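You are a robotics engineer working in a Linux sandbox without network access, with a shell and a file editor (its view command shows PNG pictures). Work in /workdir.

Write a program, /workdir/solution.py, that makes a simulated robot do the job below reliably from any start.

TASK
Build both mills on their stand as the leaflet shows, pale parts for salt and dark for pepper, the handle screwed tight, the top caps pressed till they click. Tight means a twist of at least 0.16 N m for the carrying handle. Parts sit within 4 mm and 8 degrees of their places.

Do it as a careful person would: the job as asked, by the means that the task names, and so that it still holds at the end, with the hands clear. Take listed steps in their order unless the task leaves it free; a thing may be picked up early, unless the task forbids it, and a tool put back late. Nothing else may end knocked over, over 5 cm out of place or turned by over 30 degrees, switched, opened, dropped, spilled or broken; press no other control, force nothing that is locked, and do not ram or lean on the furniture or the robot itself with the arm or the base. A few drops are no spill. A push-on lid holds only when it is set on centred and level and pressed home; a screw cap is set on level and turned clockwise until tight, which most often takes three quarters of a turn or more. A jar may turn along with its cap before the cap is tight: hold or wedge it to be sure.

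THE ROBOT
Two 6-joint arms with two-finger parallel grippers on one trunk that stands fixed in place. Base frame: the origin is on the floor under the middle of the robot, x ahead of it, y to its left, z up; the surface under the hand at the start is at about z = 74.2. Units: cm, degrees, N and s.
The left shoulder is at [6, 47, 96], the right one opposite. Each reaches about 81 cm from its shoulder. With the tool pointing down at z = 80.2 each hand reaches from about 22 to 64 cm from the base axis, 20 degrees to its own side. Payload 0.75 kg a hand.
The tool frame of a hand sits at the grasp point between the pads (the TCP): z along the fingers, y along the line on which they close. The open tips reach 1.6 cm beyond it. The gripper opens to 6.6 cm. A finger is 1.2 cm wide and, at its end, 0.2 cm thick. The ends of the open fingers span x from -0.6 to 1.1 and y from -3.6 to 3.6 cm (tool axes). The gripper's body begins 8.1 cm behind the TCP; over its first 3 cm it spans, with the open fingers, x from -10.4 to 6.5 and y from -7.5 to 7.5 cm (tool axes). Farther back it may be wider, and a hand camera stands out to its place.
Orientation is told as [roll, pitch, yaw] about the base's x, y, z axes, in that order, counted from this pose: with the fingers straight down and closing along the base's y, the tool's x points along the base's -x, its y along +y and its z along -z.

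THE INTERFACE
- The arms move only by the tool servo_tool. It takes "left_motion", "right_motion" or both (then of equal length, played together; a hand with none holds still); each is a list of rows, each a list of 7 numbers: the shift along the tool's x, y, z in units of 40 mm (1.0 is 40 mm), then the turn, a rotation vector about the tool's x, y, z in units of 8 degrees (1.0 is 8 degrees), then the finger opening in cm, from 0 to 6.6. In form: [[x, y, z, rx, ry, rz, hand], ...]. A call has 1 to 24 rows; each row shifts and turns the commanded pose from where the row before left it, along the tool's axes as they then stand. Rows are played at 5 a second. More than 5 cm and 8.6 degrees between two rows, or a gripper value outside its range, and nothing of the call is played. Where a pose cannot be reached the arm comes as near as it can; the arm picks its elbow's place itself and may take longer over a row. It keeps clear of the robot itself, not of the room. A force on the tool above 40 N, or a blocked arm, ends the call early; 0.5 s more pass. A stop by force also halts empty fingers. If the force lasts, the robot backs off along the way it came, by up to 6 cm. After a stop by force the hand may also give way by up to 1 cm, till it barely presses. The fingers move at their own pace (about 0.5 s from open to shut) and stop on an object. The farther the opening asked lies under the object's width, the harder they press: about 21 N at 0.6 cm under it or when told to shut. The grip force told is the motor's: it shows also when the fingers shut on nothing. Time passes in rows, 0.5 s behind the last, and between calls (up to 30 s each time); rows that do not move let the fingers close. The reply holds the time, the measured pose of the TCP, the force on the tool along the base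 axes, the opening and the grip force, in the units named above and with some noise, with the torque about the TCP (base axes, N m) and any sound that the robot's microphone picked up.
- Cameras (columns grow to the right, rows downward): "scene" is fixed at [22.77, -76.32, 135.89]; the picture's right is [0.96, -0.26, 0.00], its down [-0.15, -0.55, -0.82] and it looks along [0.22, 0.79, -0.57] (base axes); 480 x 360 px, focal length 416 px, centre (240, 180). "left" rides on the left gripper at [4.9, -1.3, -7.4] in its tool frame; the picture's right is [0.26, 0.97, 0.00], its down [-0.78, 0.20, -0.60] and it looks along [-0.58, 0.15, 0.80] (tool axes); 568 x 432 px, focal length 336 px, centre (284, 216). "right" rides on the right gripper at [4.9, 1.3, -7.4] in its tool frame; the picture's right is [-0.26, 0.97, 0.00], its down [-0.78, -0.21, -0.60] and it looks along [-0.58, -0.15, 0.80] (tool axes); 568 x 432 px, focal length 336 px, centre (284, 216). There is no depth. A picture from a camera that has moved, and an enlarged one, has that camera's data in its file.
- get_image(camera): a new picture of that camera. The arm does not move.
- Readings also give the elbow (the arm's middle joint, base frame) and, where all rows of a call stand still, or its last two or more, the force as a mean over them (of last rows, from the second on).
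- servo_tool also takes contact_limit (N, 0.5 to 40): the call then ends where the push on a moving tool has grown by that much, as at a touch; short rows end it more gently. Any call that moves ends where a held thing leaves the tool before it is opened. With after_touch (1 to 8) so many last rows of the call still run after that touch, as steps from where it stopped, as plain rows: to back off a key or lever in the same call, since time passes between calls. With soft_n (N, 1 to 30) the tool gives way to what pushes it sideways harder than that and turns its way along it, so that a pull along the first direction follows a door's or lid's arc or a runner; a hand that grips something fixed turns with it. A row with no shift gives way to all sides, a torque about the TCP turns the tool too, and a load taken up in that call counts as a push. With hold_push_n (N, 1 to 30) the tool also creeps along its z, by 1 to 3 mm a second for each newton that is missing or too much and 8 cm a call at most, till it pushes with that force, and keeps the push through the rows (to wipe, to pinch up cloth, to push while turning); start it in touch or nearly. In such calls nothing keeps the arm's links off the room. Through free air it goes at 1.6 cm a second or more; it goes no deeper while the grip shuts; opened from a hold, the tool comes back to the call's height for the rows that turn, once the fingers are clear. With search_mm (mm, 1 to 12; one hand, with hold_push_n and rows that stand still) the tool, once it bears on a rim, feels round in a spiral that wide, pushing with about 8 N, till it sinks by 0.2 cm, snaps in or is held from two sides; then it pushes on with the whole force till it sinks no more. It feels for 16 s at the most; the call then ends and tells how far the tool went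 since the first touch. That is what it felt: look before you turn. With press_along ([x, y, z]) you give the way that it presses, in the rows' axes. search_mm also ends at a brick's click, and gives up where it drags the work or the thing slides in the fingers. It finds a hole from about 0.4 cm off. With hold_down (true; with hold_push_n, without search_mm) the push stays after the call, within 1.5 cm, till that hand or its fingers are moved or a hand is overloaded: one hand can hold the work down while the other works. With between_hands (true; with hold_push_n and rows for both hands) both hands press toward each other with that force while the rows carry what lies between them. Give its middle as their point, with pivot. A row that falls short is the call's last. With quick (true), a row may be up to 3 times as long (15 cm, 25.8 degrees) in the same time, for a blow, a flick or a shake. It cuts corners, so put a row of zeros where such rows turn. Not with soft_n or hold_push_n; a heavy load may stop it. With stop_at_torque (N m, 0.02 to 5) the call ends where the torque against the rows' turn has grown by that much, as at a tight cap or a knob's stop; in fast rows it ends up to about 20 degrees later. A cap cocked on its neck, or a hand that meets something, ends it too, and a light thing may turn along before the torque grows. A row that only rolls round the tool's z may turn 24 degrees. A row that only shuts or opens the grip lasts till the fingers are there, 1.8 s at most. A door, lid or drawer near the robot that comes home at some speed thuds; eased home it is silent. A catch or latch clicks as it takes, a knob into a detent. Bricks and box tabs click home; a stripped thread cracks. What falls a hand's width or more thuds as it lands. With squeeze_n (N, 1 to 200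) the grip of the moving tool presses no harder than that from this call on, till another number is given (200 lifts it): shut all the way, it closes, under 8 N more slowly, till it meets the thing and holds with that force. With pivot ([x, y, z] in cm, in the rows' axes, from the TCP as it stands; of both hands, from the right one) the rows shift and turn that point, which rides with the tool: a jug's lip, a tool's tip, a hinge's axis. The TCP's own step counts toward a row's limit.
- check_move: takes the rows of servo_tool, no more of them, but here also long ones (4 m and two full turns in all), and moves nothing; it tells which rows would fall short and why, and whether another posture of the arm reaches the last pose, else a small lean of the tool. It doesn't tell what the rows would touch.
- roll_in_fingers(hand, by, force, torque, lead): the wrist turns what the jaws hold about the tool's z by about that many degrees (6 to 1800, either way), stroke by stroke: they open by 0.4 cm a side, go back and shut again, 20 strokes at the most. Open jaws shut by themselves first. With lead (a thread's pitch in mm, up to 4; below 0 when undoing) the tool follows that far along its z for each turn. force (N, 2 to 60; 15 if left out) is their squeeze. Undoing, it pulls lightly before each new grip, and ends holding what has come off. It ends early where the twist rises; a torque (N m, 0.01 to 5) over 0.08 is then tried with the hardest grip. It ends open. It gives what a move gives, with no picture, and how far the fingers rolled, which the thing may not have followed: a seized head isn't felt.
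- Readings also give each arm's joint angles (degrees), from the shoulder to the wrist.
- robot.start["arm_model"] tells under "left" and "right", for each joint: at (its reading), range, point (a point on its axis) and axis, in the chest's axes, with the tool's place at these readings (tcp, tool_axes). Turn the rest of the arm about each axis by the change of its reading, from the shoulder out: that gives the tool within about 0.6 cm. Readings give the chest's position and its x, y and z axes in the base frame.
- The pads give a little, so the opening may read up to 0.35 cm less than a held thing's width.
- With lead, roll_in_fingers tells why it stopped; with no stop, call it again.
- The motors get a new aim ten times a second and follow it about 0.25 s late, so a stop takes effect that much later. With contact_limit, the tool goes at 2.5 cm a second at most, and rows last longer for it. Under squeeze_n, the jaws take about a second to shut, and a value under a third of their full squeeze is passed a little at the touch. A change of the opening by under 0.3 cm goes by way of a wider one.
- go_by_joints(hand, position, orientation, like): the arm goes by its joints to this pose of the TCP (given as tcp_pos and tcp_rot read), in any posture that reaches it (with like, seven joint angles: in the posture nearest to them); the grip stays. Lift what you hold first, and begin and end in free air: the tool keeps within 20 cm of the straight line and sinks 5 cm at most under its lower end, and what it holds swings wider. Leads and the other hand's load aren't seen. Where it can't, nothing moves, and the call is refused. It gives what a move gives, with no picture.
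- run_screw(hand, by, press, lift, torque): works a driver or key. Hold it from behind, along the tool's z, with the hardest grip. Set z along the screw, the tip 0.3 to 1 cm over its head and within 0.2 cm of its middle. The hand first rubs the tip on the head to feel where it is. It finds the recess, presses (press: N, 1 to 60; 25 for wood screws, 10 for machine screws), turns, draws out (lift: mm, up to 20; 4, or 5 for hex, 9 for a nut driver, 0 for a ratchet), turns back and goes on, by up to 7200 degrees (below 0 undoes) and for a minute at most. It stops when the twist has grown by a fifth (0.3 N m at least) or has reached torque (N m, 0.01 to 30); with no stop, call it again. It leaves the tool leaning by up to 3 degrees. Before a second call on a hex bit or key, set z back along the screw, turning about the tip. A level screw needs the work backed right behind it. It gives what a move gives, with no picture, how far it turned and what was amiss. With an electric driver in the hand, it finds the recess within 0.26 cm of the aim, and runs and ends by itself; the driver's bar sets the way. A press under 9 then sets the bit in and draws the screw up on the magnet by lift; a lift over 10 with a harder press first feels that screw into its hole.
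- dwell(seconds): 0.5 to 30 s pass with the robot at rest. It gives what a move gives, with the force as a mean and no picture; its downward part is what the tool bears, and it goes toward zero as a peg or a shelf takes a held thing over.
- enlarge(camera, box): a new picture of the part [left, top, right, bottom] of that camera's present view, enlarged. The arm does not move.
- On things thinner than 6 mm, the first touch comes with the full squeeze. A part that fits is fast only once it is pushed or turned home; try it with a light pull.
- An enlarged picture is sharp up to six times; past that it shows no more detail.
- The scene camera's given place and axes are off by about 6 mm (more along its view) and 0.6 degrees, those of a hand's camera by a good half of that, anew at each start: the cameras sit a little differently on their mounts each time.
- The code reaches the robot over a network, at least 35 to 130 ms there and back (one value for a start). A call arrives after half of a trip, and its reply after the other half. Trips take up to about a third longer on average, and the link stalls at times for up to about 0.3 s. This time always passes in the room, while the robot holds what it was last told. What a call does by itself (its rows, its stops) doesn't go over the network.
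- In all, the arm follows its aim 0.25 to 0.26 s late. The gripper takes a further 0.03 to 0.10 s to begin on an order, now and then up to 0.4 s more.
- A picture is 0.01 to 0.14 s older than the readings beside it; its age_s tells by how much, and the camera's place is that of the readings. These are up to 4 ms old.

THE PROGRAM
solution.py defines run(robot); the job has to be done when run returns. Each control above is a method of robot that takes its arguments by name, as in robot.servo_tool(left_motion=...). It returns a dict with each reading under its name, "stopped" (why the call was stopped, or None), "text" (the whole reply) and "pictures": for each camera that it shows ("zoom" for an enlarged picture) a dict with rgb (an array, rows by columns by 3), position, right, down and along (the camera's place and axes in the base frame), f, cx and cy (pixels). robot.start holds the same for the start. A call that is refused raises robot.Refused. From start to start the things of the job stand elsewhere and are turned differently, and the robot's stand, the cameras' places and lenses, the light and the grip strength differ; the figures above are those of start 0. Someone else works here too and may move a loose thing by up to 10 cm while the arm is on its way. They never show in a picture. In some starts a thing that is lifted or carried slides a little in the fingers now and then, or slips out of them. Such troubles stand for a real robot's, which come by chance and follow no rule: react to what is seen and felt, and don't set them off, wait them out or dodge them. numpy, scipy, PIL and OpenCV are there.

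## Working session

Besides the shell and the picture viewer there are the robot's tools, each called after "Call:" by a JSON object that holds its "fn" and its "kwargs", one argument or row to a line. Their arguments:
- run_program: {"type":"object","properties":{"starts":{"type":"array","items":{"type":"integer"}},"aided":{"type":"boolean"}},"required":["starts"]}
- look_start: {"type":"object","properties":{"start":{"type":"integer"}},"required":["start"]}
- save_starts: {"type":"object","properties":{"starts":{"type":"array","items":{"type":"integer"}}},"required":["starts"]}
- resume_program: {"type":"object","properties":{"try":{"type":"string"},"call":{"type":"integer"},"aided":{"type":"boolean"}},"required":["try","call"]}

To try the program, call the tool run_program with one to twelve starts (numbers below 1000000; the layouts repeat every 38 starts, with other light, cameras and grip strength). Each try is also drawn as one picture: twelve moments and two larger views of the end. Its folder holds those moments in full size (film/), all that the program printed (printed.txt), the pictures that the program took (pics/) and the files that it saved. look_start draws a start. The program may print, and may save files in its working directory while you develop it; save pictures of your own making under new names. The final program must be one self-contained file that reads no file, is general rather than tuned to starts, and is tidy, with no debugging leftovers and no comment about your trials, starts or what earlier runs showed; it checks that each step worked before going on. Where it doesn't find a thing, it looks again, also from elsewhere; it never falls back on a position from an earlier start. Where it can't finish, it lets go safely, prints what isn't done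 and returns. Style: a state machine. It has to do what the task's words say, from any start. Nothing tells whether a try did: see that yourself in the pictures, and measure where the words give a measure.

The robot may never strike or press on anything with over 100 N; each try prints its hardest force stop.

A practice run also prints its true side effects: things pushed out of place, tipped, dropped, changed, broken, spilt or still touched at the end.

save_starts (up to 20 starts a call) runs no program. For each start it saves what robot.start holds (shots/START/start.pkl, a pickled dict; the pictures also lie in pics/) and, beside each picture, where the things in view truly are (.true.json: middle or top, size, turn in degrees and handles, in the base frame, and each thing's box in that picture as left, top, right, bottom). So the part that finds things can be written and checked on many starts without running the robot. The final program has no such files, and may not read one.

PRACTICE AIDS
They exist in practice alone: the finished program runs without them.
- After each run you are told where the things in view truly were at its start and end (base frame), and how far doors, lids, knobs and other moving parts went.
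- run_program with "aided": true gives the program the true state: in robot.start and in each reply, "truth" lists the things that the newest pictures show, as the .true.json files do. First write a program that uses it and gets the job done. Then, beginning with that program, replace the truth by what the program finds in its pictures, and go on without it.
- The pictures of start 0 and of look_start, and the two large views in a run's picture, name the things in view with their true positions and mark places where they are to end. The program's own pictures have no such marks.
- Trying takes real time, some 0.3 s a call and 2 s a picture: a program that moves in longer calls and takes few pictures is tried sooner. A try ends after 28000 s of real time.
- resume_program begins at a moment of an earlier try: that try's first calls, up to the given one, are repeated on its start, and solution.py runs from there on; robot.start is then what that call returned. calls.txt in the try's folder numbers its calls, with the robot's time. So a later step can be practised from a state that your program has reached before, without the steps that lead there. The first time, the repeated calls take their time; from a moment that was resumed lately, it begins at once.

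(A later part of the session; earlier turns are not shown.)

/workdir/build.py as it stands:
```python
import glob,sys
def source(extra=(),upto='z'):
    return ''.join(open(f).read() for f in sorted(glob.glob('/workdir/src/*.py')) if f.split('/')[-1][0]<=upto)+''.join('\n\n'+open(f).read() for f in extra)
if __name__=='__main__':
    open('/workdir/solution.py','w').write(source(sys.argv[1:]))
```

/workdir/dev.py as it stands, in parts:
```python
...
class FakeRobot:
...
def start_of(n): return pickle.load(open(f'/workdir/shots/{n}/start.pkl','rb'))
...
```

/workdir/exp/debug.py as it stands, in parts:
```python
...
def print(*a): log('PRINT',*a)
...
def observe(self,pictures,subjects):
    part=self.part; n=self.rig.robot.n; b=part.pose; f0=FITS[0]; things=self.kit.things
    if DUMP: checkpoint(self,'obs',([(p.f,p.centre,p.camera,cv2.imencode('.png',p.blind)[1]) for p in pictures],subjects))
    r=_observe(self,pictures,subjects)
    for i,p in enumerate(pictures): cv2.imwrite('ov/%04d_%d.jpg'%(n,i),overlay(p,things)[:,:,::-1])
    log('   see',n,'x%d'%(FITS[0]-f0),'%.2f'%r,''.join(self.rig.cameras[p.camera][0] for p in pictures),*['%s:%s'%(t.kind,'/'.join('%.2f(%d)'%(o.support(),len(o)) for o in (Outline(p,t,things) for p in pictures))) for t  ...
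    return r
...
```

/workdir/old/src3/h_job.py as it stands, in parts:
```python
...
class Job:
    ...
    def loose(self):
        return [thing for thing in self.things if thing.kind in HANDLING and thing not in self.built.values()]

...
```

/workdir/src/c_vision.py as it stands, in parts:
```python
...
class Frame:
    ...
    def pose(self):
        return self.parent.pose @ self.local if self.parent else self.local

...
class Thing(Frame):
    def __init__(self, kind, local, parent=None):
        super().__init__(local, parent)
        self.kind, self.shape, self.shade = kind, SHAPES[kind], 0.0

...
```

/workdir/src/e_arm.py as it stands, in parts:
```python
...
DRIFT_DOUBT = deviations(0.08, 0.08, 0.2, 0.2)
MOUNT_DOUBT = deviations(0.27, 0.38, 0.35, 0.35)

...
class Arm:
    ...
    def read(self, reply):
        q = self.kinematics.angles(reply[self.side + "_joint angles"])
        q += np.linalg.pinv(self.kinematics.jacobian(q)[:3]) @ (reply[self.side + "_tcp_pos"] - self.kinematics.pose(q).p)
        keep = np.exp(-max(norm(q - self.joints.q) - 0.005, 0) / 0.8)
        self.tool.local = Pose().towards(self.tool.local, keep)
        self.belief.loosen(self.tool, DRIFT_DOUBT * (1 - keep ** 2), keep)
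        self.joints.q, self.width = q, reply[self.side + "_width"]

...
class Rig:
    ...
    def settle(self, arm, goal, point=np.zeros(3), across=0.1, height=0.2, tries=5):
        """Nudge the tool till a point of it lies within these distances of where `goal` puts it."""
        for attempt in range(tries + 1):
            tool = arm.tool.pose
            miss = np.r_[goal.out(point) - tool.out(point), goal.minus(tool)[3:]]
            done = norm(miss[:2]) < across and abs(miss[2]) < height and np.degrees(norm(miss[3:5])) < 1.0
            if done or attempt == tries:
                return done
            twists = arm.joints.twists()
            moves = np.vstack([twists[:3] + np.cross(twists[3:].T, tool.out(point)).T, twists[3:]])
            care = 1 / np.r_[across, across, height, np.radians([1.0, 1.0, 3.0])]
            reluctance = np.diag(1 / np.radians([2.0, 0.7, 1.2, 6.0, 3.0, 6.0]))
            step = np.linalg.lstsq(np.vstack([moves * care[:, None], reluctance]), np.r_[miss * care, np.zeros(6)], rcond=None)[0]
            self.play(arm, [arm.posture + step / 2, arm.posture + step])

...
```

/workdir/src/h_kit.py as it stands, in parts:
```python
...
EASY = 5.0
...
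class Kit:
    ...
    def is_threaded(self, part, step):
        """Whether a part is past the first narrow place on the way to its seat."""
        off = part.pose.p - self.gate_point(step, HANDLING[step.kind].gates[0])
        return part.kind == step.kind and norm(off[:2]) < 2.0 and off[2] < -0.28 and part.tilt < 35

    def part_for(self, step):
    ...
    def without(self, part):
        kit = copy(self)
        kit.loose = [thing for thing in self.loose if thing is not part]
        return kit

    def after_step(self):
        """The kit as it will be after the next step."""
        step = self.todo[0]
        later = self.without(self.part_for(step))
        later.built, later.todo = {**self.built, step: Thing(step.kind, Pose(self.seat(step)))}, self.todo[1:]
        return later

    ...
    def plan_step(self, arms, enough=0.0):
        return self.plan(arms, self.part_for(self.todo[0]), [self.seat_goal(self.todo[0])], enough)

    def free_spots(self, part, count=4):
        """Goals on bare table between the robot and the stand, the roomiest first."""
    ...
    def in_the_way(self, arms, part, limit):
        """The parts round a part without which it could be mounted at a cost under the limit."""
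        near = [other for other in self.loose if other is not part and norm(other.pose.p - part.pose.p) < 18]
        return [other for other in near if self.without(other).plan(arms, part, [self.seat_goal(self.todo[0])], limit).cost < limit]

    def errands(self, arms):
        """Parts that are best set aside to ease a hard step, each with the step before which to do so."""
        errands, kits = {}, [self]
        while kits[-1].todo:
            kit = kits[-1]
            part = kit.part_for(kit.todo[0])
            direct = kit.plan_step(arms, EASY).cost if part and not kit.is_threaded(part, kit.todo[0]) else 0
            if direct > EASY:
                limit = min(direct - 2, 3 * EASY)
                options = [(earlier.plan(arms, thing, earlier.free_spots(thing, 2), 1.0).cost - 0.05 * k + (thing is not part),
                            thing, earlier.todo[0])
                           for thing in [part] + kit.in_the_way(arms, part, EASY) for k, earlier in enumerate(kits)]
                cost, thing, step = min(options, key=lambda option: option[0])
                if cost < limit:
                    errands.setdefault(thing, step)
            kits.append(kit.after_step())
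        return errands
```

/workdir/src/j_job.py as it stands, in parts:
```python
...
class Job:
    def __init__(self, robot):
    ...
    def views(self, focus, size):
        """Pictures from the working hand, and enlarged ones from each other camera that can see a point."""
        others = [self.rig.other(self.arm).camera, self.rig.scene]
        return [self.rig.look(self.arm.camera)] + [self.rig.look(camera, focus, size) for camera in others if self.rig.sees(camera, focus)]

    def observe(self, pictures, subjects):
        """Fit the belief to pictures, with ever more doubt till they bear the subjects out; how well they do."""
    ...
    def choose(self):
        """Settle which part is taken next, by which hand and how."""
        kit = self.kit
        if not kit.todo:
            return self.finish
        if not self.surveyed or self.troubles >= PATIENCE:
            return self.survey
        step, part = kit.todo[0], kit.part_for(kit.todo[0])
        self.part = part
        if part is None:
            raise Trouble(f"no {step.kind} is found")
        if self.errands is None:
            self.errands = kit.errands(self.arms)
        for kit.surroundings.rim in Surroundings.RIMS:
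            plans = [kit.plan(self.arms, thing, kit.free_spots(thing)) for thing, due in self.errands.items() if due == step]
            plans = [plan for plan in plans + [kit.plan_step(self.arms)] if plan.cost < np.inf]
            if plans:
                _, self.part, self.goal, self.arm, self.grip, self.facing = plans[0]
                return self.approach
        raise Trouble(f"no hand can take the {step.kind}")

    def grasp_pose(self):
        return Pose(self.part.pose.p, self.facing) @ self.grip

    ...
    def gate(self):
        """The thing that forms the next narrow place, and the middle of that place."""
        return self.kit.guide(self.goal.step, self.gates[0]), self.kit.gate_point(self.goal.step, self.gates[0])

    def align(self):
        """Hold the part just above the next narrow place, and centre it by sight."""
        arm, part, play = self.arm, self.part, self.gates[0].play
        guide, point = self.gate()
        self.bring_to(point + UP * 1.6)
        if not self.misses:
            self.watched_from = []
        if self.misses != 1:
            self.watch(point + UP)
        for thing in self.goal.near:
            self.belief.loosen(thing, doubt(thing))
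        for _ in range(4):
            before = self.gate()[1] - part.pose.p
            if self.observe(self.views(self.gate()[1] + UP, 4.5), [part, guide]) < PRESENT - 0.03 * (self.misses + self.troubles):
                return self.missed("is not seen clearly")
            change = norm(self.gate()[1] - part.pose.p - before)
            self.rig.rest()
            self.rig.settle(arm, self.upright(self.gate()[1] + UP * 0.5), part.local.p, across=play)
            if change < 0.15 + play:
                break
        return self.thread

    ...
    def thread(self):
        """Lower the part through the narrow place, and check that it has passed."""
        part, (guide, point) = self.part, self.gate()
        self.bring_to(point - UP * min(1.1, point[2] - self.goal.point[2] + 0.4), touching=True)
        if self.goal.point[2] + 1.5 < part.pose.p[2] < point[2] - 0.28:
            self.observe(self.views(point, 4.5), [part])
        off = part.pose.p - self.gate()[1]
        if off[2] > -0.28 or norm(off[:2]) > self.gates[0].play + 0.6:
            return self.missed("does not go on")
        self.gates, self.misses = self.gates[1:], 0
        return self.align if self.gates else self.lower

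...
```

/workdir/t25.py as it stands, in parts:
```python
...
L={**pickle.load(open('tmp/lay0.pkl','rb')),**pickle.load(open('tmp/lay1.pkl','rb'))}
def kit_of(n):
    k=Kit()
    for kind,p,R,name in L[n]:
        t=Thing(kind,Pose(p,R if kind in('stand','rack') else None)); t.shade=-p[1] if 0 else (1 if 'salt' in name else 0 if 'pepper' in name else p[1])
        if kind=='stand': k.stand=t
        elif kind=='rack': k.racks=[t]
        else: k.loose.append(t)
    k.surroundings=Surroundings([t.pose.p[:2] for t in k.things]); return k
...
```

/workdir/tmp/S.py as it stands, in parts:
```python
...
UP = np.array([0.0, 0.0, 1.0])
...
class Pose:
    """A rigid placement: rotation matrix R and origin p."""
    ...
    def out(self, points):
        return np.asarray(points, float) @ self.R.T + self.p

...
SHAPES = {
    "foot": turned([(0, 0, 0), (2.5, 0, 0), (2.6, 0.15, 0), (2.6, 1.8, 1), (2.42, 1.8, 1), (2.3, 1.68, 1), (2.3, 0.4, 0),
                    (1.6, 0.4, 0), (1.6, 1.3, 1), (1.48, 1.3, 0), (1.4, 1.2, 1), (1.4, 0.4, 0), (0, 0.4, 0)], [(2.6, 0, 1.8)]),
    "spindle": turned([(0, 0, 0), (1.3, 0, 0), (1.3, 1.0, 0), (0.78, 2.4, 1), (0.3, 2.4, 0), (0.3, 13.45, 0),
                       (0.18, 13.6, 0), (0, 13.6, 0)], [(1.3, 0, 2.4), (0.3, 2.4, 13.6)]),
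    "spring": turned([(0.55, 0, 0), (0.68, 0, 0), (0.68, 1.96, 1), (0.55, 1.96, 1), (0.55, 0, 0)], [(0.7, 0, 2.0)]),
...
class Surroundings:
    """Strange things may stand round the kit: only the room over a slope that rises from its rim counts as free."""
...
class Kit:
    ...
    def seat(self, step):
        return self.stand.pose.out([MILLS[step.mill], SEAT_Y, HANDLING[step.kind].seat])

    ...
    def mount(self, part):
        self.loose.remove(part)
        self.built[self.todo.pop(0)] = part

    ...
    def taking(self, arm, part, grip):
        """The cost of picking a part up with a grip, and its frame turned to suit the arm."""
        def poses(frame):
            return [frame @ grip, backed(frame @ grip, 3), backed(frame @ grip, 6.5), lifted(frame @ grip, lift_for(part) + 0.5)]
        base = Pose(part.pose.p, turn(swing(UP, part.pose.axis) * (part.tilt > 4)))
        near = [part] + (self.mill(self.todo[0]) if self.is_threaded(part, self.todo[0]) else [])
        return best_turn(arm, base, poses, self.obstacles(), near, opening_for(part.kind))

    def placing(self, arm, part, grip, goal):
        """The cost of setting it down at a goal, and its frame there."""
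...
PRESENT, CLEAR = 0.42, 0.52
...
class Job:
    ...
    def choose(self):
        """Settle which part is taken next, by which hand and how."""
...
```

```bash
cd /workdir && python3 - <<'E'
p='src/h_kit.py'; s=open(p).read()
a=s.index('    def errands(self, arms):')
s=s[:a]+'''    def outlook(self, arms):
        """The kit as it will be before each step to come, with the cost of that step."""
        kit = self
        while kit.todo:
            part = kit.part_for(kit.todo[0])
            yield kit, kit.plan_step(arms, EASY).cost if part and not kit.is_threaded(part, kit.todo[0]) else 0
            kit = kit.after_step()

    def errands(self, arms):
        """Parts that are best set aside to ease a hard step, each with the step before which to do so."""
        errands, kits = {}, []
        for kit, direct in self.outlook(arms):
            kits.append(kit)
            if direct > EASY:
                part = kit.part_for(kit.todo[0])
                options = [(earlier.plan(arms, thing, earlier.free_spots(thing, 2), 1.0).cost - 0.05 * k + (thing is not part),
                            thing, earlier.todo[0])
                           for thing in [part] + kit.in_the_way(arms, part, EASY) for k, earlier in enumerate(kits)]
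                cost, thing, step = min(options, key=lambda option: option[0])
                if cost < min(direct - 2, 3 * EASY):
                    errands.setdefault(thing, step)
        return errands

    def plan_aside(self, arms, part):
        """The way to set a part aside that most eases the steps to come; None if no way does."""
        def hardship(kit):
            return sum(np.clip(cost - EASY, 0, 5 * EASY) for _, cost in kit.outlook(arms))

        best = (hardship(self) - 0.5, None)
        for k, goal in enumerate(self.free_spots(part, 6)):
            plan, later = self.plan(arms, part, [goal], 1.0), self.without(part)
            later.loose.append(Thing(part.kind, Pose(goal.point), shade=part.shade))
            effort = max(plan.cost - EASY, 0) + 0.1 * (min(plan.cost, EASY) + k)
            if effort < best[0]:
                best = min(best, (effort + hardship(later), plan), key=lambda pair: pair[0])
        return best[1]
'''
open(p,'w').write(s)

p='src/c_vision.py'; s=open(p).read()
s=s.replace('''    def __init__(self, kind, local, parent=None):
        super().__init__(local, parent)
        self.kind, self.shape, self.shade = kind, SHAPES[kind], 0.0''','''    def __init__(self, kind, local, parent=None, shade=0.0):
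        super().__init__(local, parent)
        self.kind, self.shape, self.shade = kind, SHAPES[kind], shade''')
open(p,'w').write(s)

p='src/j_job.py'; s=open(p).read()
s=s.replace('''        if self.errands is None:
            self.errands = kit.errands(self.arms)
        for kit.surroundings.rim in Surroundings.RIMS:
            plans = [kit.plan(self.arms, thing, kit.free_spots(thing)) for thing, due in self.errands.items() if due == step]
            plans = [plan for plan in plans + [kit.plan_step(self.arms)] if plan.cost < np.inf]
            if plans:
                _, self.part, self.goal, self.arm, self.grip, self.facing = plans[0]
                return self.approach
''','''        for kit.surroundings.rim in Surroundings.RIMS:
            direct = kit.plan_step(self.arms)
            if self.errands is None or direct.cost > EASY:
                self.errands = kit.errands(self.arms)
            asides = (kit.plan_aside(self.arms, thing) for thing, due in self.errands.items() if due == step)
            plan = next(filter(None, asides), direct)
            if plan.cost < np.inf:
                _, self.part, self.goal, self.arm, self.grip, self.facing = plan
                return self.approach
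''')
s=s.replace('''            if self.observe(self.views(self.gate()[1] + UP, 4.5), [part, guide]) < PRESENT - 0.03 * (self.misses + self.troubles):''',
'''            pictures = self.views(self.gate()[1] + UP, 4.5 + self.misses)
            if self.observe(pictures, [part, guide]) < PRESENT - 0.015 * (self.misses + self.troubles):''')
s=s.replace('''        if self.goal.point[2] + 1.5 < part.pose.p[2] < point[2] - 0.28:
''','''        if part.pose.p[2] < point[2] - 0.28 and (part.kind == "handle" or part.pose.p[2] > self.goal.point[2] + 1.5):
''')
open(p,'w').write(s)

p='src/e_arm.py'; s=open(p).read()
s=s.replace('''            if done or attempt == tries:
                return done''','''            if done or attempt == tries or self.reply[arm.side + "_ft_force"][2] > BEARING:
                return done''')
s=s.replace('''MOUNT_DOUBT =''','''BEARING = 13.0
MOUNT_DOUBT =''')
s=s.replace('''        """Nudge the tool till a point of it lies within these distances of where `goal` puts it."""''','''        """Nudge the tool till a point of it lies within these distances of where `goal` puts it, or it bears on something."""''')
open(p,'w').write(s)
E
cat t25.py; grep -h "play" runs/026_start*/out.txt | sed 's/.*F \[[^,]*, [^,]*, \([^]]*\)\].*/\1/' | sort -g | awk '{a[NR]=$1} END{print NR,a[1],a[int(NR*.5)],a[int(NR*.9)],a[int(NR*.97)],a[int(NR*.99)],a[NR]}'
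```

```text
from dev import *
import time
L={**pickle.load(open('tmp/lay0.pkl','rb')),**pickle.load(open('tmp/lay1.pkl','rb'))}
def kit_of(n):
    k=Kit()
    for kind,p,R,name in L[n]:
        t=Thing(kind,Pose(p,R if kind in('stand','rack') else None)); t.shade=-p[1] if 0 else (1 if 'salt' in name else 0 if 'pepper' in name else p[1])
        if kind=='stand': k.stand=t
        elif kind=='rack': k.racks=[t]
        else: k.loose.append(t)
    k.surroundings=Surroundings([t.pose.p[:2] for t in k.things]); return k
if __name__=='__main__':
  for n in eval(sys.argv[1]):
    rig=Rig(FakeRobot(start_of(n))); k=k0=kit_of(n); out=[]; t0=time.time()
    while k.todo:
        s=k.todo[0]; part=k.part_for(s)
        if part:
            p=k.plan_step(rig.arms,3)
            if p.cost>3.5: out.append('%s%s(%.0f,%.0f)=%.0f'%(s.kind,(s.mill or ' ')[0],*part.pose.p[:2],p.cost))
        k=k.after_step()
    t1=time.time(); e=k0.errands(rig.arms) if len(sys.argv)>2 else {}
    print(n,*out,'|',*['%s(%.0f,%.0f)@%s'%(p.kind,*p.pose.p[:2],s.kind+(s.mill or ' ')[0]) for p,s in e.items()],'%.0f %.0fs'%(t1-t0,time.time()-t1),flush=True)
3684 -10.9 2.3 5.0 6.8 10.0 32.8
```

```bash
cd /workdir && cat > t44.py <<'E'
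from t25 import *
for n in eval(sys.argv[1]):
    job=Job(FakeRobot(start_of(n))); job.kit=kit=kit_of(n); job.surveyed=True; out=[]; t0=time.time()
    for it in range(30):
        if not kit.todo: break
        s=kit.todo[0]
        try: job.choose()
        except Trouble as e:
            out.append('!!%s'%e); kit.loose=[t for t in kit.loose if t is not job.part]; kit.built[kit.todo.pop(0)]=Thing(s.kind,Pose(kit.seat(s))); continue
        p=job.part
        if job.goal.step:
            c=kit.taking(job.arm,p,job.grip)[0]+kit.placing(job.arm,p,job.grip,job.goal)[0]
            if c>4 or kit.surroundings.rim>5: out.append('%s%s(%.0f,%.0f)=%.0f%s'%(s.kind,(s.mill or ' ')[0],*p.pose.p[:2],c,' rim%.0f'%kit.surroundings.rim if kit.surroundings.rim>5 else ''))
            p.local=Pose(job.goal.point); kit.mount(p)
        else:
            out.append('[%s(%.0f,%.0f)->(%.0f,%.0f)@%s]'%(p.kind,*p.pose.p[:2],*job.goal.point[:2],s.kind+(s.mill or ' ')[0])); p.local=Pose(job.goal.point)
            job.errands={t:d for t,d in job.errands.items() if t is not p}
    print(n,*out,'%.0fs'%(time.time()-t0),flush=True)
E
export OMP_NUM_THREADS=1 OPENBLAS_NUM_THREADS=1; (timeout 560 python3 t44.py "[18,37,0,1,2,3,4,5,6,7,8,9]" > tmp/o1.txt 2>&1 &) ; sleep 3; timeout 560 python3 t44.py "[10,11,12,13,14,15,16,17,19,20,21,22]" > tmp/o2.txt 2>&1; sleep 5; cat tmp/o1.txt tmp/o2.txt
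```

```text
18 [barrel(61,12)->(36,-12)@springs] 17s
37 [cap(57,6)->(30,-13)@handle ] 18s
0 10s
1 [spring(30,-33)->(31,-12)@springp] 30s
2 [ring(31,22)->(28,8)@footp] !!no ring is found 21s
3 [barrel(60,-23)->(32,-4)@springs] 16s
4 12s
5 [ring(30,-23)->(30,-16)@ringp] 21s
6 12s
10 11s
11 !!no cap is found 10s
12 capp(57,-13)=4 10s
13 11s
14 9s
15 [cap(34,22)->(31,1)@springp] 22s
16 caps(57,17)=4 12s
17 [spring(31,23)->(32,-0)@springs] 28s
19 [cap(56,-13)->(34,-24)@handle ] 22s
20 !!no cap is found 9s
21 10s
22 handle (63,1)=4 10s
```

```bash
cd /workdir && cat tmp/o1.txt | tail -4; python3 - <<'E'
from t25 import *
for n in (2,11,20): print(n,Counter(k for k,*_ in L[n]))
E
sed -i "s/\[(p.f,p.centre,p.camera,cv2.imencode('.png',p.blind)\[1\]) for p in pictures\]/[(p.f,p.centre,p.camera,cv2.imencode('.png',p.blind)[1]) for p in pictures]/" exp/debug.py; python3 build.py exp/debug.py
```

```text
3 [barrel(60,-23)->(32,-4)@springs] 16s
4 12s
5 [ring(30,-23)->(30,-16)@ringp] 21s
6 12s
2 Counter({'foot': 2, 'spindle': 2, 'spring': 2, 'barrel': 2, 'collar': 2, 'head': 2, 'cap': 2, 'stand': 1, 'ring': 1, 'handle': 1, 'rack': 1})
11 Counter({'foot': 2, 'spindle': 2, 'spring': 2, 'ring': 2, 'barrel': 2, 'collar': 2, 'head': 2, 'stand': 1, 'handle': 1, 'rack': 1, 'cap': 1})
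20 Counter({'foot': 2, 'spindle': 2, 'spring': 2, 'ring': 2, 'barrel': 2, 'collar': 2, 'head': 2, 'stand': 1, 'handle': 1, 'rack': 1, 'cap': 1})
```

Call:
{"fn": "run_program", "kwargs": {
  "starts": [18,37,2,15,19,29,30,33,34,36],
  "aided": true
}}

```text
start 18: the program ran to its end; ended at 1153 s after 675 calls; force stops 1, the hardest at 45 N; side effects: none; picture: runs/027_start18/film.png
truly, at the start (base frame, cm): mill stand middle [49.3, -5.5, 76.1], turned -90.0 degrees; mill foot middle [38.4, -2.0, 75.0], turned -97.0 degrees; salt spindle middle [60.8, 0.2, 81.5], turned -96.0 degrees; mill spring middle [66.8, 15.7, 75.0], turned 40.0 degrees; grinding ring middle [31.7, 16.4, 75.6], turned 33.0 degrees; mill barrel middle [61.2, 12.4, 77.6], turned -93.0 degrees; guide collar middle [40.5, 17.5, 74.9], turned -27.0 degrees; salt head middle [53.4, 17.7, 75.7], turned -84.0 degrees; mill foot middle [38.6, -12.9, 75.0], turned -94.0 degrees; pepper spindle middle [60.2, -5.8, 81.5], turned -96.0 degrees; mill spring middle [30.8, 5.0, 75.1], turned 46.0 degrees; grinding ring middle [35.0, -21.7, 75.6], turned -178.0 degrees; mill barrel middle [58.4, -22.0, 77.6], turned -175.0 degrees; guide collar middle [43.2, -22.2, 75.0], turned -90.0 degrees; pepper head middle [50.9, -24.7, 75.7], turned -95.0 degrees; carrying handle middle [39.8, 8.1, 82.4], turned -73.0 degrees
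truly, at the end (base frame, cm): mill stand middle [49.4, -5.6, 76.1], turned -90.0 degrees; mill foot middle [50.3, 1.9, 76.7], turned -65.0 degrees; salt spindle middle [50.3, 2.0, 83.0], turned -110.0 degrees; mill spring middle [66.8, 15.7, 75.0], turned 40.0 degrees; grinding ring middle [31.7, 16.4, 75.6], turned 33.0 degrees; mill barrel middle [61.2, 12.4, 77.6], turned -93.0 degrees; guide collar middle [40.5, 17.5, 74.9], turned -27.0 degrees; salt head middle [53.4, 17.7, 75.7], turned -84.0 degrees; mill foot middle [50.2, -12.9, 76.7], turned -143.0 degrees; pepper spindle middle [50.2, -12.9, 83.0], turned -90.0 degrees; mill spring middle [50.2, 1.8, 79.4], turned 70.0 degrees; grinding ring middle [35.0, -21.7, 75.6], turned -178.0 degrees; mill barrel middle [58.4, -22.0, 77.6], turned -175.0 degrees; guide collar middle [43.2, -22.2, 75.0], turned -90.0 degrees; pepper head middle [50.9, -24.7, 75.7], turned -95.0 degrees; carrying handle middle [50.2, -5.6, 84.8], turned -88.0 degrees

start 37: the program ran to its end; ended at 1394 s after 933 calls; force stops 1, the hardest at 40 N; side effects: none; picture: runs/027_start37/film.png
truly, at the start (base frame, cm): mill stand middle [48.1, 4.5, 76.1], turned -85.0 degrees; mill foot middle [33.9, 14.7, 75.0], turned 24.0 degrees; salt spindle middle [61.5, 10.5, 81.5], turned -90.0 degrees; mill spring middle [28.7, -3.5, 75.1], turned -11.0 degrees; grinding ring middle [33.6, 24.9, 75.6], turned -23.0 degrees; mill barrel middle [61.3, 20.1, 77.6], turned -177.0 degrees; guide collar middle [47.8, 30.3, 74.8], turned -155.0 degrees; salt head middle [49.4, 20.9, 75.7], turned -91.0 degrees; mill foot middle [36.8, 4.2, 75.0], turned 20.0 degrees; pepper spindle middle [61.5, 4.5,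 81.5], turned -90.0 degrees; mill spring middle [30.4, 5.1, 75.1], turned 168.0 degrees; grinding ring middle [34.6, -5.6, 75.6], turned -142.0 degrees; mill barrel middle [59.4, -11.9, 77.6], turned 18.0 degrees; guide collar middle [43.4, -12.6, 75.0], turned -62.0 degrees; pepper head middle [51.2, -13.3, 75.7], turned -90.0 degrees; carrying handle middle [61.5, -1.5, 83.0], turned -90.0 degrees
truly, at the end (base frame, cm): mill stand middle [48.3, 4.7, 76.1], turned -85.0 degrees; mill foot middle [48.5, 12.0, 76.7], turned 21.0 degrees; salt spindle middle [48.5, 12.0, 83.0], turned -96.0 degrees; mill spring middle [49.8, -2.4, 79.4], turned -88.0 degrees; grinding ring middle [48.5, 11.9, 77.6], turned 38.0 degrees; mill barrel middle [48.5, 11.9, 81.1], turned 180.0 degrees; guide collar middle [48.5, 12.0, 84.8], turned 168.0 degrees; salt head middle [48.6, 12.0, 87.2], turned -79.0 degrees; mill foot middle [49.9, -2.6, 76.7], turned 18.0 degrees; pepper spindle middle [49.9, -2.6, 83.0], turned -61.0 degrees; grinding ring middle [49.9, -2.6, 77.6], turned 148.0 degrees; mill barrel middle [50.0, -2.6, 81.1], turned 30.0 degrees; guide collar middle [49.9, -2.6, 84.8], turned -60.0 degrees; pepper head middle [49.9, -2.5, 87.2], turned -102.0 degrees; carrying handle middle [49.0, 4.7, 84.8], turned -91.0 degrees; top cap middle [49.9, -2.6, 89.8], turned 39.0 degrees

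start 2: the program ran to its end; ended at 1249 s after 837 calls; force stops 0; side effects: none; picture: runs/027_start2/film.png
truly, at the start (base frame, cm): mill stand middle [44.3, -0.5, 76.1], turned -90.0 degrees; mill foot middle [41.9, 24.7, 74.9], turned -88.0 degrees; salt spindle middle [55.5, 3.4, 81.5], turned -79.0 degrees; mill spring middle [32.3, -12.9, 75.1], turned -124.0 degrees; grinding ring middle [31.2, 22.2, 75.5], turned -80.0 degrees; mill barrel middle [54.5, 14.1, 77.6], turned 104.0 degrees; guide collar middle [44.0, 17.3, 75.0], turned -86.0 degrees; salt head middle [54.0, 22.0, 75.7], turned 86.0 degrees; mill foot middle [31.3, -0.9, 75.0], turned 117.0 degrees; pepper spindle middle [56.7, -2.5, 81.5], turned -79.0 degrees; mill spring middle [26.7, -9.0, 75.1], turned 131.0 degrees; mill barrel middle [56.1, -20.2, 77.6], turned -77.0 degrees; guide collar middle [38.7, -19.6, 75.0], turned -88.0 degrees; pepper head middle [47.6, -18.0, 75.7], turned -100.0 degrees; carrying handle middle [57.8, -8.4, 83.0], turned -79.0 degrees; top cap middle [34.6, 13.9, 75.0], turned -165.0 degrees
truly, at the end (base frame, cm): mill stand middle [44.3, -0.5, 76.1], turned -90.0 degrees; mill foot middle [45.1, 6.8, 76.7], turned -120.0 degrees; mill spring middle [45.2, -8.1, 79.4], turned -149.0 degrees; grinding ring middle [45.1, 6.7, 77.6], turned -28.0 degrees; mill barrel middle [45.2, 6.6, 81.1], turned 92.0 degrees; guide collar middle [45.2, 6.6, 84.8], turned -95.0 degrees; salt head middle [45.3, 6.6, 87.2], turned 57.0 degrees; mill foot middle [45.2, -7.9, 76.7], turned 60.0 degrees; pepper spindle middle [45.2, -7.9, 83.0], turned -99.0 degrees; grinding ring middle [45.2, -8.0, 77.6], turned -138.0 degrees; mill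 barrel middle [45.2, -8.0, 81.1], turned -61.0 degrees; guide collar middle [45.2, -7.9, 84.8], turned -73.0 degrees; pepper head middle [45.2, -7.9, 87.2], turned -100.0 degrees; carrying handle middle [45.1, -0.5, 84.8], turned -62.0 degrees; top cap middle [45.3, 6.6, 89.8], turned -162.0 degrees; top cap middle [45.2, -7.9, 89.8], turned -101.0 degrees

start 15: the program ran to its end; ended at 1472 s after 1018 calls; force stops 1, the hardest at 40 N; side effects: none; picture: runs/027_start15/film.png
truly, at the start (base frame, cm): mill stand middle [49.8, -3.8, 76.1], turned -88.0 degrees; mill foot middle [38.3, -2.3, 75.0], turned -136.0 degrees; salt spindle middle [60.2, 0.7, 81.5], turned -81.0 degrees; mill spring middle [29.8, -5.8, 75.1], turned -79.0 degrees; grinding ring middle [32.1, 9.9, 75.6], turned -88.0 degrees; mill barrel middle [62.1, 13.0, 77.6], turned -15.0 degrees; guide collar middle [39.6, 12.7, 75.0], turned -16.0 degrees; salt head middle [52.4, 16.5, 75.7], turned -125.0 degrees; mill foot middle [36.2, -12.5, 75.0], turned 109.0 degrees; pepper spindle middle [61.2, -5.2, 81.5], turned -81.0 degrees; mill spring middle [33.0, 4.1, 75.1], turned 35.0 degrees; grinding ring middle [33.8, -25.1, 75.6], turned 49.0 degrees; mill barrel middle [58.6, -23.7, 77.6], turned -88.0 degrees; guide collar middle [43.4, -25.0, 75.0], turned -93.0 degrees; pepper head middle [51.5, -21.7, 75.7], turned -90.0 degrees; carrying handle middle [63.2, -16.0, 82.4], turned -147.0 degrees
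truly, at the end (base frame, cm): mill stand middle [50.0, -3.7, 76.1], turned -88.0 degrees; mill foot middle [50.6, 3.6, 76.7], turned -110.0 degrees; salt spindle middle [50.7, 3.6, 83.1], turned -42.0 degrees; mill spring middle [51.3, -11.2, 79.4], turned -164.0 degrees; grinding ring middle [50.7, 3.6, 77.6], turned -35.0 degrees; mill barrel middle [50.7, 3.6, 81.1], turned -28.0 degrees; guide collar middle [50.7, 3.6, 84.8], turned -24.0 degrees; salt head middle [50.7, 3.6, 87.2], turned -147.0 degrees; mill foot middle [51.1, -11.1, 76.7], turned 118.0 degrees; pepper spindle middle [51.1, -11.1, 83.0], turned -153.0 degrees; mill spring middle [50.6, 3.7, 79.5], turned 101.0 degrees; grinding ring middle [51.2, -11.1, 77.6], turned 118.0 degrees; mill barrel middle [51.2, -11.2, 81.1], turned -74.0 degrees; guide collar middle [51.2, -11.2, 84.8], turned -75.0 degrees; pepper head middle [51.1, -11.1, 87.2], turned -81.0 degrees; carrying handle middle [50.8, -3.7, 84.8], turned -129.0 degrees

start 19: the program ran to its end; ended at 1374 s after 881 calls; force stops 0; side effects: none; picture: runs/027_start19/film.png
truly, at the start (base frame, cm): mill stand middle [48.3, -5.9, 76.1], turned -86.0 degrees; mill foot middle [37.2, -0.3, 75.0], turned -120.0 degrees; salt spindle middle [62.3, 0.8, 81.5], turned -88.0 degrees; mill spring middle [39.3, 19.8, 75.0], turned 41.0 degrees; grinding ring middle [33.8, 18.4, 75.5], turned -99.0 degrees; mill barrel middle [51.0, 20.3, 77.5], turned 122.0 degrees; guide collar middle [42.5, 11.0, 75.0], turned -73.0 degrees; salt head middle [50.3, 11.6, 75.7], turned -94.0 degrees; mill foot middle [33.7, -9.9, 75.0], turned -142.0 degrees; pepper spindle middle [62.5, -5.2, 81.5], turned -88.0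 degrees; mill spring middle [32.7, 6.7, 75.1], turned 110.0 degrees; grinding ring middle [38.5, -18.6, 75.6], turned 84.0 degrees; mill barrel middle [60.2, -24.6, 77.6], turned 12.0 degrees; guide collar middle [41.1, -25.9, 75.0], turned 178.0 degrees; pepper head middle [49.8, -23.8, 75.7], turned -61.0 degrees; carrying handle middle [59.1, 9.0, 82.4], turned -26.0 degrees
truly, at the end (base frame, cm): mill stand middle [45.8, -4.5, 76.1], turned -89.0 degrees; mill foot middle [46.3, 2.8, 76.7], turned -108.0 degrees; salt spindle middle [46.3, 2.8, 83.1], turned -115.0 degrees; mill spring middle [46.2, 2.6, 79.5], turned -53.0 degrees; grinding ring middle [46.3, 2.7, 77.6], turned 170.0 degrees; mill barrel middle [46.2, 2.7, 81.1], turned 54.0 degrees; guide collar middle [46.3, 2.7, 84.8], turned -85.0 degrees; salt head middle [46.2, 2.8, 87.2], turned -93.0 degrees; mill foot middle [46.7, -11.8, 76.7], turned -135.0 degrees; pepper spindle middle [46.8, -11.8, 83.1], turned -115.0 degrees; mill spring middle [46.9, -11.7, 79.5], turned 85.0 degrees; grinding ring middle [46.8, -11.8, 77.6], turned 153.0 degrees; mill barrel middle [46.8, -11.8, 81.1], turned 70.0 degrees; guide collar middle [46.8, -11.7, 84.8], turned -172.0 degrees; pepper head middle [46.8, -11.7, 87.2], turned -49.0 degrees; carrying handle middle [46.5, -4.5, 84.8], turned -59.0 degrees

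start 29: the program ran to its end; ended at 1204 s after 800 calls; force stops 0; side effects: none; picture: runs/027_start29/film.png
truly, at the start (base frame, cm): mill stand middle [47.6, -6.9, 76.1], turned -83.0 degrees; mill foot middle [33.6, 4.1, 75.0], turned -101.0 degrees; salt spindle middle [65.8, -0.4, 81.5], turned -89.0 degrees; mill spring middle [38.1, -1.5, 75.1], turned 168.0 degrees; grinding ring middle [41.2, 11.4, 75.6], turned -86.0 degrees; mill barrel middle [61.5, 8.0, 77.6], turned -119.0 degrees; guide collar middle [47.4, 20.2, 74.8], turned -70.0 degrees; salt head middle [50.7, 10.2, 75.7], turned 170.0 degrees; mill foot middle [33.7, -15.1, 75.0], turned -68.0 degrees; pepper spindle middle [65.9, -6.4, 81.5], turned -89.0 degrees; mill spring middle [36.8, -9.0, 75.1], turned -95.0 degrees; grinding ring middle [34.4, -24.4, 75.6], turned 18.0 degrees; mill barrel middle [60.7, -24.4, 77.6], turned -166.0 degrees; guide collar middle [43.6, -23.0, 75.0], turned -89.0 degrees; pepper head middle [51.6, -23.8, 75.7], turned -102.0 degrees; carrying handle middle [59.2, -3.3, 82.4], turned 95.0 degrees
truly, at the end (base frame, cm): mill stand middle [47.9, -6.9, 76.1], turned -83.0 degrees; mill foot middle [47.8, 0.6, 76.7], turned -94.0 degrees; salt spindle middle [47.9, 0.5, 83.1], turned -57.0 degrees; mill spring middle [47.9, 0.6, 79.5], turned 134.0 degrees; grinding ring middle [47.9, 0.5, 77.6], turned -29.0 degrees; mill barrel middle [47.9, 0.5, 81.1], turned -143.0 degrees; guide collar middle [48.0, 0.5, 84.8], turned -114.0 degrees; salt head middle [47.9, 0.5, 87.2], turned 162.0 degrees; mill foot middle [49.7, -14.0, 76.7], turned -115.0 degrees; pepper spindle middle [49.7, -13.9, 83.0], turned -79.0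 degrees; mill spring middle [49.9, -13.9, 79.4], turned -110.0 degrees; grinding ring middle [49.7, -13.9, 77.6], turned 5.0 degrees; mill barrel middle [49.7, -14.0, 81.1], turned -152.0 degrees; guide collar middle [49.7, -13.9, 84.8], turned -94.0 degrees; pepper head middle [49.8, -13.9, 87.2], turned -112.0 degrees; carrying handle middle [48.6, -6.8, 84.8], turned 102.0 degrees

start 30: the program ran to its end; ended at 1374 s after 902 calls; force stops 0; side effects: none; picture: runs/027_start30/film.png
truly, at the start (base frame, cm): mill stand middle [50.0, -4.0, 76.1], turned -90.0 degrees; mill foot middle [38.5, 7.0, 75.0], turned 142.0 degrees; salt spindle middle [61.8, -2.0, 81.5], turned -99.0 degrees; mill spring middle [30.4, 9.8, 75.1], turned 115.0 degrees; grinding ring middle [35.1, 19.0, 75.4], turned 69.0 degrees; mill barrel middle [63.1, 6.9, 77.6], turned -158.0 degrees; guide collar middle [43.7, 17.3, 74.9], turned 5.0 degrees; salt head middle [56.2, 16.1, 75.7], turned -100.0 degrees; mill foot middle [38.1, -2.2, 75.0], turned 150.0 degrees; pepper spindle middle [60.9, -7.9, 81.5], turned -99.0 degrees; mill spring middle [63.0, -28.1, 75.1], turned 57.0 degrees; grinding ring middle [39.9, -13.8, 75.6], turned 21.0 degrees; mill barrel middle [59.0, -22.6, 77.6], turned -89.0 degrees; guide collar middle [38.7, -22.5, 75.0], turned -63.0 degrees; pepper head middle [48.2, -21.4, 75.7], turned -96.0 degrees; carrying handle middle [60.0, -13.8, 83.0], turned -99.0 degrees
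truly, at the end (base frame, cm): mill stand middle [50.5, -4.3, 76.1], turned -92.0 degrees; mill foot middle [51.6, 3.0, 76.7], turned 144.0 degrees; salt spindle middle [51.7, 3.0, 83.0], turned -49.0 degrees; mill spring middle [51.9, 3.0, 79.4], turned 176.0 degrees; grinding ring middle [51.7, 3.0, 77.6], turned 19.0 degrees; mill barrel middle [51.8, 2.9, 81.1], turned -149.0 degrees; guide collar middle [51.8, 2.9, 84.8], turned -31.0 degrees; salt head middle [51.7, 2.9, 87.2], turned -132.0 degrees; mill foot middle [51.1, -11.6, 76.7], turned 125.0 degrees; pepper spindle middle [51.1, -11.6, 83.1], turned -106.0 degrees; mill spring middle [51.0, -11.5, 79.5], turned 87.0 degrees; grinding ring middle [51.1, -11.5, 77.6], turned 7.0 degrees; mill barrel middle [51.1, -11.5, 81.1], turned -66.0 degrees; guide collar middle [51.2, -11.6, 84.8], turned -53.0 degrees; pepper head middle [51.2, -11.6, 87.2], turned -90.0 degrees; carrying handle middle [51.2, -4.3, 84.8], turned -87.0 degrees

start 33: the program ran to its end; ended at 1194 s after 839 calls; force stops 0; side effects: none; picture: runs/027_start33/film.png
truly, at the start (base frame, cm): mill stand middle [46.7, 1.6, 76.1], turned -91.0 degrees; mill foot middle [30.6, 3.9, 75.0], turned -164.0 degrees; salt spindle middle [56.5, 7.3, 81.5], turned -83.0 degrees; mill spring middle [45.2, 25.9, 75.0], turned -35.0 degrees; grinding ring middle [28.3, 24.3, 75.4], turned -9.0 degrees; mill barrel middle [28.9, 12.0, 77.6], turned -82.0 degrees; guide collar middle [36.0, 17.6, 75.0], turned -88.0 degrees; salt head middle [51.3, 24.1, 75.6], turned -77.0 degrees; mill foot middle [32.2, -8.3, 75.0], turned 90.0 degrees; pepper spindle middle [57.3, 1.4, 81.5], turned -83.0 degrees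; mill spring middle [34.4, -2.0, 75.1], turned -36.0 degrees; grinding ring middle [29.5, -18.2, 75.6], turned -97.0 degrees; mill barrel middle [56.7, -19.6, 77.6], turned -130.0 degrees; guide collar middle [37.2, -16.2, 75.0], turned -93.0 degrees; pepper head middle [48.0, -19.9, 75.7], turned -92.0 degrees; carrying handle middle [58.1, -4.6, 83.0], turned -83.0 degrees
truly, at the end (base frame, cm): mill stand middle [47.0, 1.7, 76.1], turned -87.0 degrees; mill foot middle [47.5, 9.0, 76.7], turned -148.0 degrees; salt spindle middle [47.7, 9.0, 83.1], turned -56.0 degrees; mill spring middle [47.7, 8.9, 79.5], turned -59.0 degrees; grinding ring middle [47.6, 9.0, 77.6], turned 64.0 degrees; mill barrel middle [47.7, 8.9, 81.1], turned -48.0 degrees; guide collar middle [47.7, 8.9, 84.8], turned -96.0 degrees; salt head middle [47.8, 8.9, 87.2], turned -101.0 degrees; mill foot middle [48.3, -5.7, 76.7], turned 27.0 degrees; pepper spindle middle [48.3, -5.6, 83.0], turned -153.0 degrees; mill spring middle [48.4, -5.6, 79.4], turned -76.0 degrees; grinding ring middle [48.3, -5.6, 77.6], turned 175.0 degrees; mill barrel middle [48.3, -5.5, 81.1], turned -104.0 degrees; guide collar middle [48.3, -5.6, 84.8], turned -84.0 degrees; pepper head middle [48.4, -5.6, 87.2], turned -80.0 degrees; carrying handle middle [47.8, 1.7, 84.8], turned -69.0 degrees

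start 34: the program ran to its end; ended at 1389 s after 787 calls; force stops 0; side effects: none; picture: runs/027_start34/film.png
truly, at the start (base frame, cm): mill stand middle [50.5, -6.5, 76.1], turned -93.0 degrees; mill foot middle [33.0, 2.6, 75.0], turned 91.0 degrees; salt spindle middle [59.8, -0.6, 81.5], turned -91.0 degrees; mill spring middle [63.5, 4.7, 75.1], turned 125.0 degrees; grinding ring middle [32.6, 17.6, 75.5], turned -77.0 degrees; mill barrel middle [63.9, 11.0, 77.6], turned 88.0 degrees; guide collar middle [46.3, 9.4, 75.0], turned -88.0 degrees; salt head middle [45.4, 19.6, 75.6], turned 4.0 degrees; mill foot middle [35.3, -8.8, 75.0], turned -98.0 degrees; pepper spindle middle [59.7, -6.6, 81.5], turned -91.0 degrees; mill spring middle [41.5, -4.2, 75.1], turned 59.0 degrees; grinding ring middle [34.4, -22.9, 75.6], turned -112.0 degrees; mill barrel middle [62.1, -19.6, 77.6], turned -93.0 degrees; guide collar middle [43.5, -24.5, 75.0], turned -163.0 degrees; pepper head middle [52.5, -23.2, 75.7], turned 152.0 degrees; carrying handle middle [64.6, -13.5, 82.4], turned -106.0 degrees
truly, at the end (base frame, cm): mill stand middle [50.5, -6.5, 76.1], turned -93.0 degrees; mill foot middle [51.7, 0.8, 76.7], turned 114.0 degrees; salt spindle middle [51.8, 0.7, 83.0], turned -104.0 degrees; mill spring middle [64.4, -3.6, 75.1], turned 131.0 degrees; grinding ring middle [32.6, 17.6, 75.5], turned -77.0 degrees; mill barrel middle [30.6, 0.0, 77.6], turned 38.0 degrees; guide collar middle [46.3, 9.4, 75.0], turned -88.0 degrees; salt head middle [45.4, 19.6, 75.6], turned 4.0 degrees; mill foot middle [51.0, -13.8, 76.7], turned -155.0 degrees; pepper spindle middle [51.1, -13.8, 83.0], turned -112.0 degrees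; mill spring middle [51.9, 0.7, 79.4], turned 102.0 degrees; grinding ring middle [34.4, -22.9, 75.6], turned -112.0 degrees; mill barrel middle [62.1, -19.6, 77.6], turned -93.0 degrees; guide collar middle [43.5, -24.5, 75.0], turned -163.0 degrees; pepper head middle [52.5, -23.2, 75.7], turned 152.0 degrees; carrying handle middle [51.3, -6.5, 84.8], turned -95.0 degrees

start 36: the program ran to its end; ended at 1239 s after 824 calls; force stops 0; side effects: none; picture: runs/027_start36/film.png
truly, at the start (base frame, cm): mill stand middle [49.2, -5.5, 76.1], turned -90.0 degrees; mill foot middle [32.3, 1.7, 75.0], turned -115.0 degrees; salt spindle middle [62.3, 2.2, 81.5], turned -90.0 degrees; mill spring middle [52.0, 9.2, 75.1], turned 28.0 degrees; grinding ring middle [33.9, 12.3, 75.6], turned -134.0 degrees; mill barrel middle [59.9, 9.6, 77.6], turned -10.0 degrees; guide collar middle [43.1, 12.9, 75.0], turned -28.0 degrees; salt head middle [56.3, 17.4, 75.7], turned -5.0 degrees; mill foot middle [30.9, -16.2, 75.0], turned 64.0 degrees; pepper spindle middle [62.3, -3.8, 81.5], turned -90.0 degrees; mill spring middle [41.0, -2.1, 75.1], turned -107.0 degrees; grinding ring middle [38.7, -10.5, 75.6], turned -75.0 degrees; mill barrel middle [59.3, -23.7, 77.6], turned 57.0 degrees; guide collar middle [44.1, -22.4, 75.0], turned -88.0 degrees; pepper head middle [51.2, -23.3, 75.7], turned -90.0 degrees; carrying handle middle [58.5, -16.7, 82.4], turned 81.0 degrees
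truly, at the end (base frame, cm): mill stand middle [49.6, -5.6, 76.1], turned -89.0 degrees; mill foot middle [50.3, 1.9, 76.7], turned -58.0 degrees; salt spindle middle [50.4, 1.8, 83.1], turned -84.0 degrees; mill spring middle [50.5, 1.7, 79.4], turned 67.0 degrees; grinding ring middle [50.4, 1.8, 77.6], turned -28.0 degrees; mill barrel middle [50.4, 1.9, 81.1], turned -21.0 degrees; guide collar middle [50.5, 1.8, 84.8], turned -11.0 degrees; salt head middle [50.5, 1.8, 87.2], turned -50.0 degrees; mill foot middle [50.7, -12.9, 76.7], turned 11.0 degrees; pepper spindle middle [50.7, -12.8, 83.0], turned -170.0 degrees; mill spring middle [50.7, -12.9, 79.4], turned -111.0 degrees; grinding ring middle [50.8, -12.8, 77.6], turned -77.0 degrees; mill barrel middle [50.8, -12.9, 81.1], turned 71.0 degrees; guide collar middle [50.8, -12.9, 84.8], turned -71.0 degrees; pepper head middle [50.8, -12.8, 87.2], turned -90.0 degrees; carrying handle middle [50.4, -5.6, 84.8], turned 96.0 degrees
```

```bash
cd /workdir; for r in 18 37 2 15 19 29 30 33 34 36; do echo "== $r"; grep "PRINT\|!!\|END" runs/027_start$r/out.txt | cut -c1-210; done
```

```text
== 18
PRINT Trouble in 'approach': the foot is not seen where it should be
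PRINT Trouble in 'approach': the spring is not seen where it should be
PRINT Trouble in 'choose': no hand can take the spring
PRINT Trouble in 'choose': no hand can take the spring
   !! 577 servo_tool stopped in row 13 (right hand): the force on the tool passed its limit at 45 N (the readings are from after the stop); the commanded pose is now the measured one None
PRINT Trouble in 'approach': stopped in row 13 (right hand): the force on the tool passed its limit at 45 N (the readings are from after the stop); the commanded pose is now the measured one
PRINT Trouble in 'grasp': the fingers shut to 0.0 cm on the spring
PRINT Trouble in 'grasp': the left arm falls short of its aim
PRINT Trouble in 'recover': the left arm falls short of its aim
PRINT Not done: pepper spring, salt ring, pepper ring, salt barrel, pepper barrel, salt collar, pepper collar, salt head, pepper head, salt cap, pepper cap
END 675 11 02:16:58
== 37
   !! 340 servo_tool stopped in row 1 (left hand): the force on the tool passed its limit at 40 N (the readings are from after the stop); the commanded pose is now the measured one None
PRINT Trouble in 'release': stopped in row 1 (left hand): the force on the tool passed its limit at 40 N (the readings are from after the stop); the commanded pose is now the measured one
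PRINT Trouble in 'grasp': the spindle slipped out
   !! 902 servo_tool None snap
   !! 925 servo_tool None snap
PRINT Both mills are built, the handle is tight and the caps have clicked.
END 933 0 02:25:18
== 2
PRINT Trouble in 'approach': the cap is not seen where it should be
   !! 801 servo_tool None snap
   !! 829 servo_tool None snap
PRINT Both mills are built, the handle is tight and the caps have clicked.
END 837 0 02:21:41
== 15
   !! 287 servo_tool stopped in row 1 (left hand): the force on the tool passed its limit at 40 N (the readings are from after the stop); the commanded pose is now the measured one None
PRINT Trouble in 'release': stopped in row 1 (left hand): the force on the tool passed its limit at 40 N (the readings are from after the stop); the commanded pose is now the measured one
PRINT Trouble in 'approach': the ring is not seen where it should be
PRINT Trouble in 'grasp': the cap slipped out
   !! 982 servo_tool None snap
   !! 1010 servo_tool None snap
PRINT Both mills are built, the handle is tight and the caps have clicked.
END 1018 0 02:25:20
== 19
PRINT Trouble in 'align': the handle is not seen clearly
   !! 850 servo_tool None snap
   !! 873 servo_tool None snap
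PRINT Both mills are built, the handle is tight and the caps have clicked.
END 881 0 02:22:40
== 29
   !! 674 servo_tool stopped in row 9 (right hand): the held thing left the tool; the commanded pose is now the measured one None
PRINT Trouble in 'carry': stopped in row 9 (right hand): the held thing left the tool; the commanded pose is now the measured one
   !! 769 servo_tool None snap
   !! 793 servo_tool None snap
PRINT Both mills are built, the handle is tight and the caps have clicked.
END 800 0 02:19:11
== 30
PRINT Trouble in 'approach': the ring is not seen where it should be
   !! 861 servo_tool None snap
   !! 894 servo_tool None snap
PRINT Both mills are built, the handle is tight and the caps have clicked.
END 902 0 02:22:28
== 33
PRINT Trouble in 'approach': the spring is not seen where it should be
   !! 807 servo_tool None snap
   !! 832 servo_tool None snap
PRINT Both mills are built, the handle is tight and the caps have clicked.
END 839 0 02:20:07
== 34
PRINT Trouble in 'approach': the spring is not seen where it should be
PRINT Trouble in 'choose': no hand can take the spring
PRINT Trouble in 'choose': no hand can take the spring
PRINT Trouble in 'choose': no hand can take the spring
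PRINT Trouble in 'choose': no hand can take the spring
PRINT Trouble in 'choose': no hand can take the spring
PRINT Trouble in 'choose': no hand can take the spring
PRINT Trouble in 'choose': no hand can take the spring
PRINT Trouble in 'choose': no hand can take the spring
PRINT Trouble in 'choose': no hand can take the spring
PRINT Not done: pepper spring, salt ring, pepper ring, salt barrel, pepper barrel, salt collar, pepper collar, salt head, pepper head, salt cap, pepper cap
END 787 11 02:22:33
== 36
PRINT Trouble in 'approach': the collar is not seen where it should be
   !! 788 servo_tool None snap
   !! 816 servo_tool None snap
PRINT Both mills are built, the handle is tight and the caps have clicked.
END 824 0 02:20:14
```

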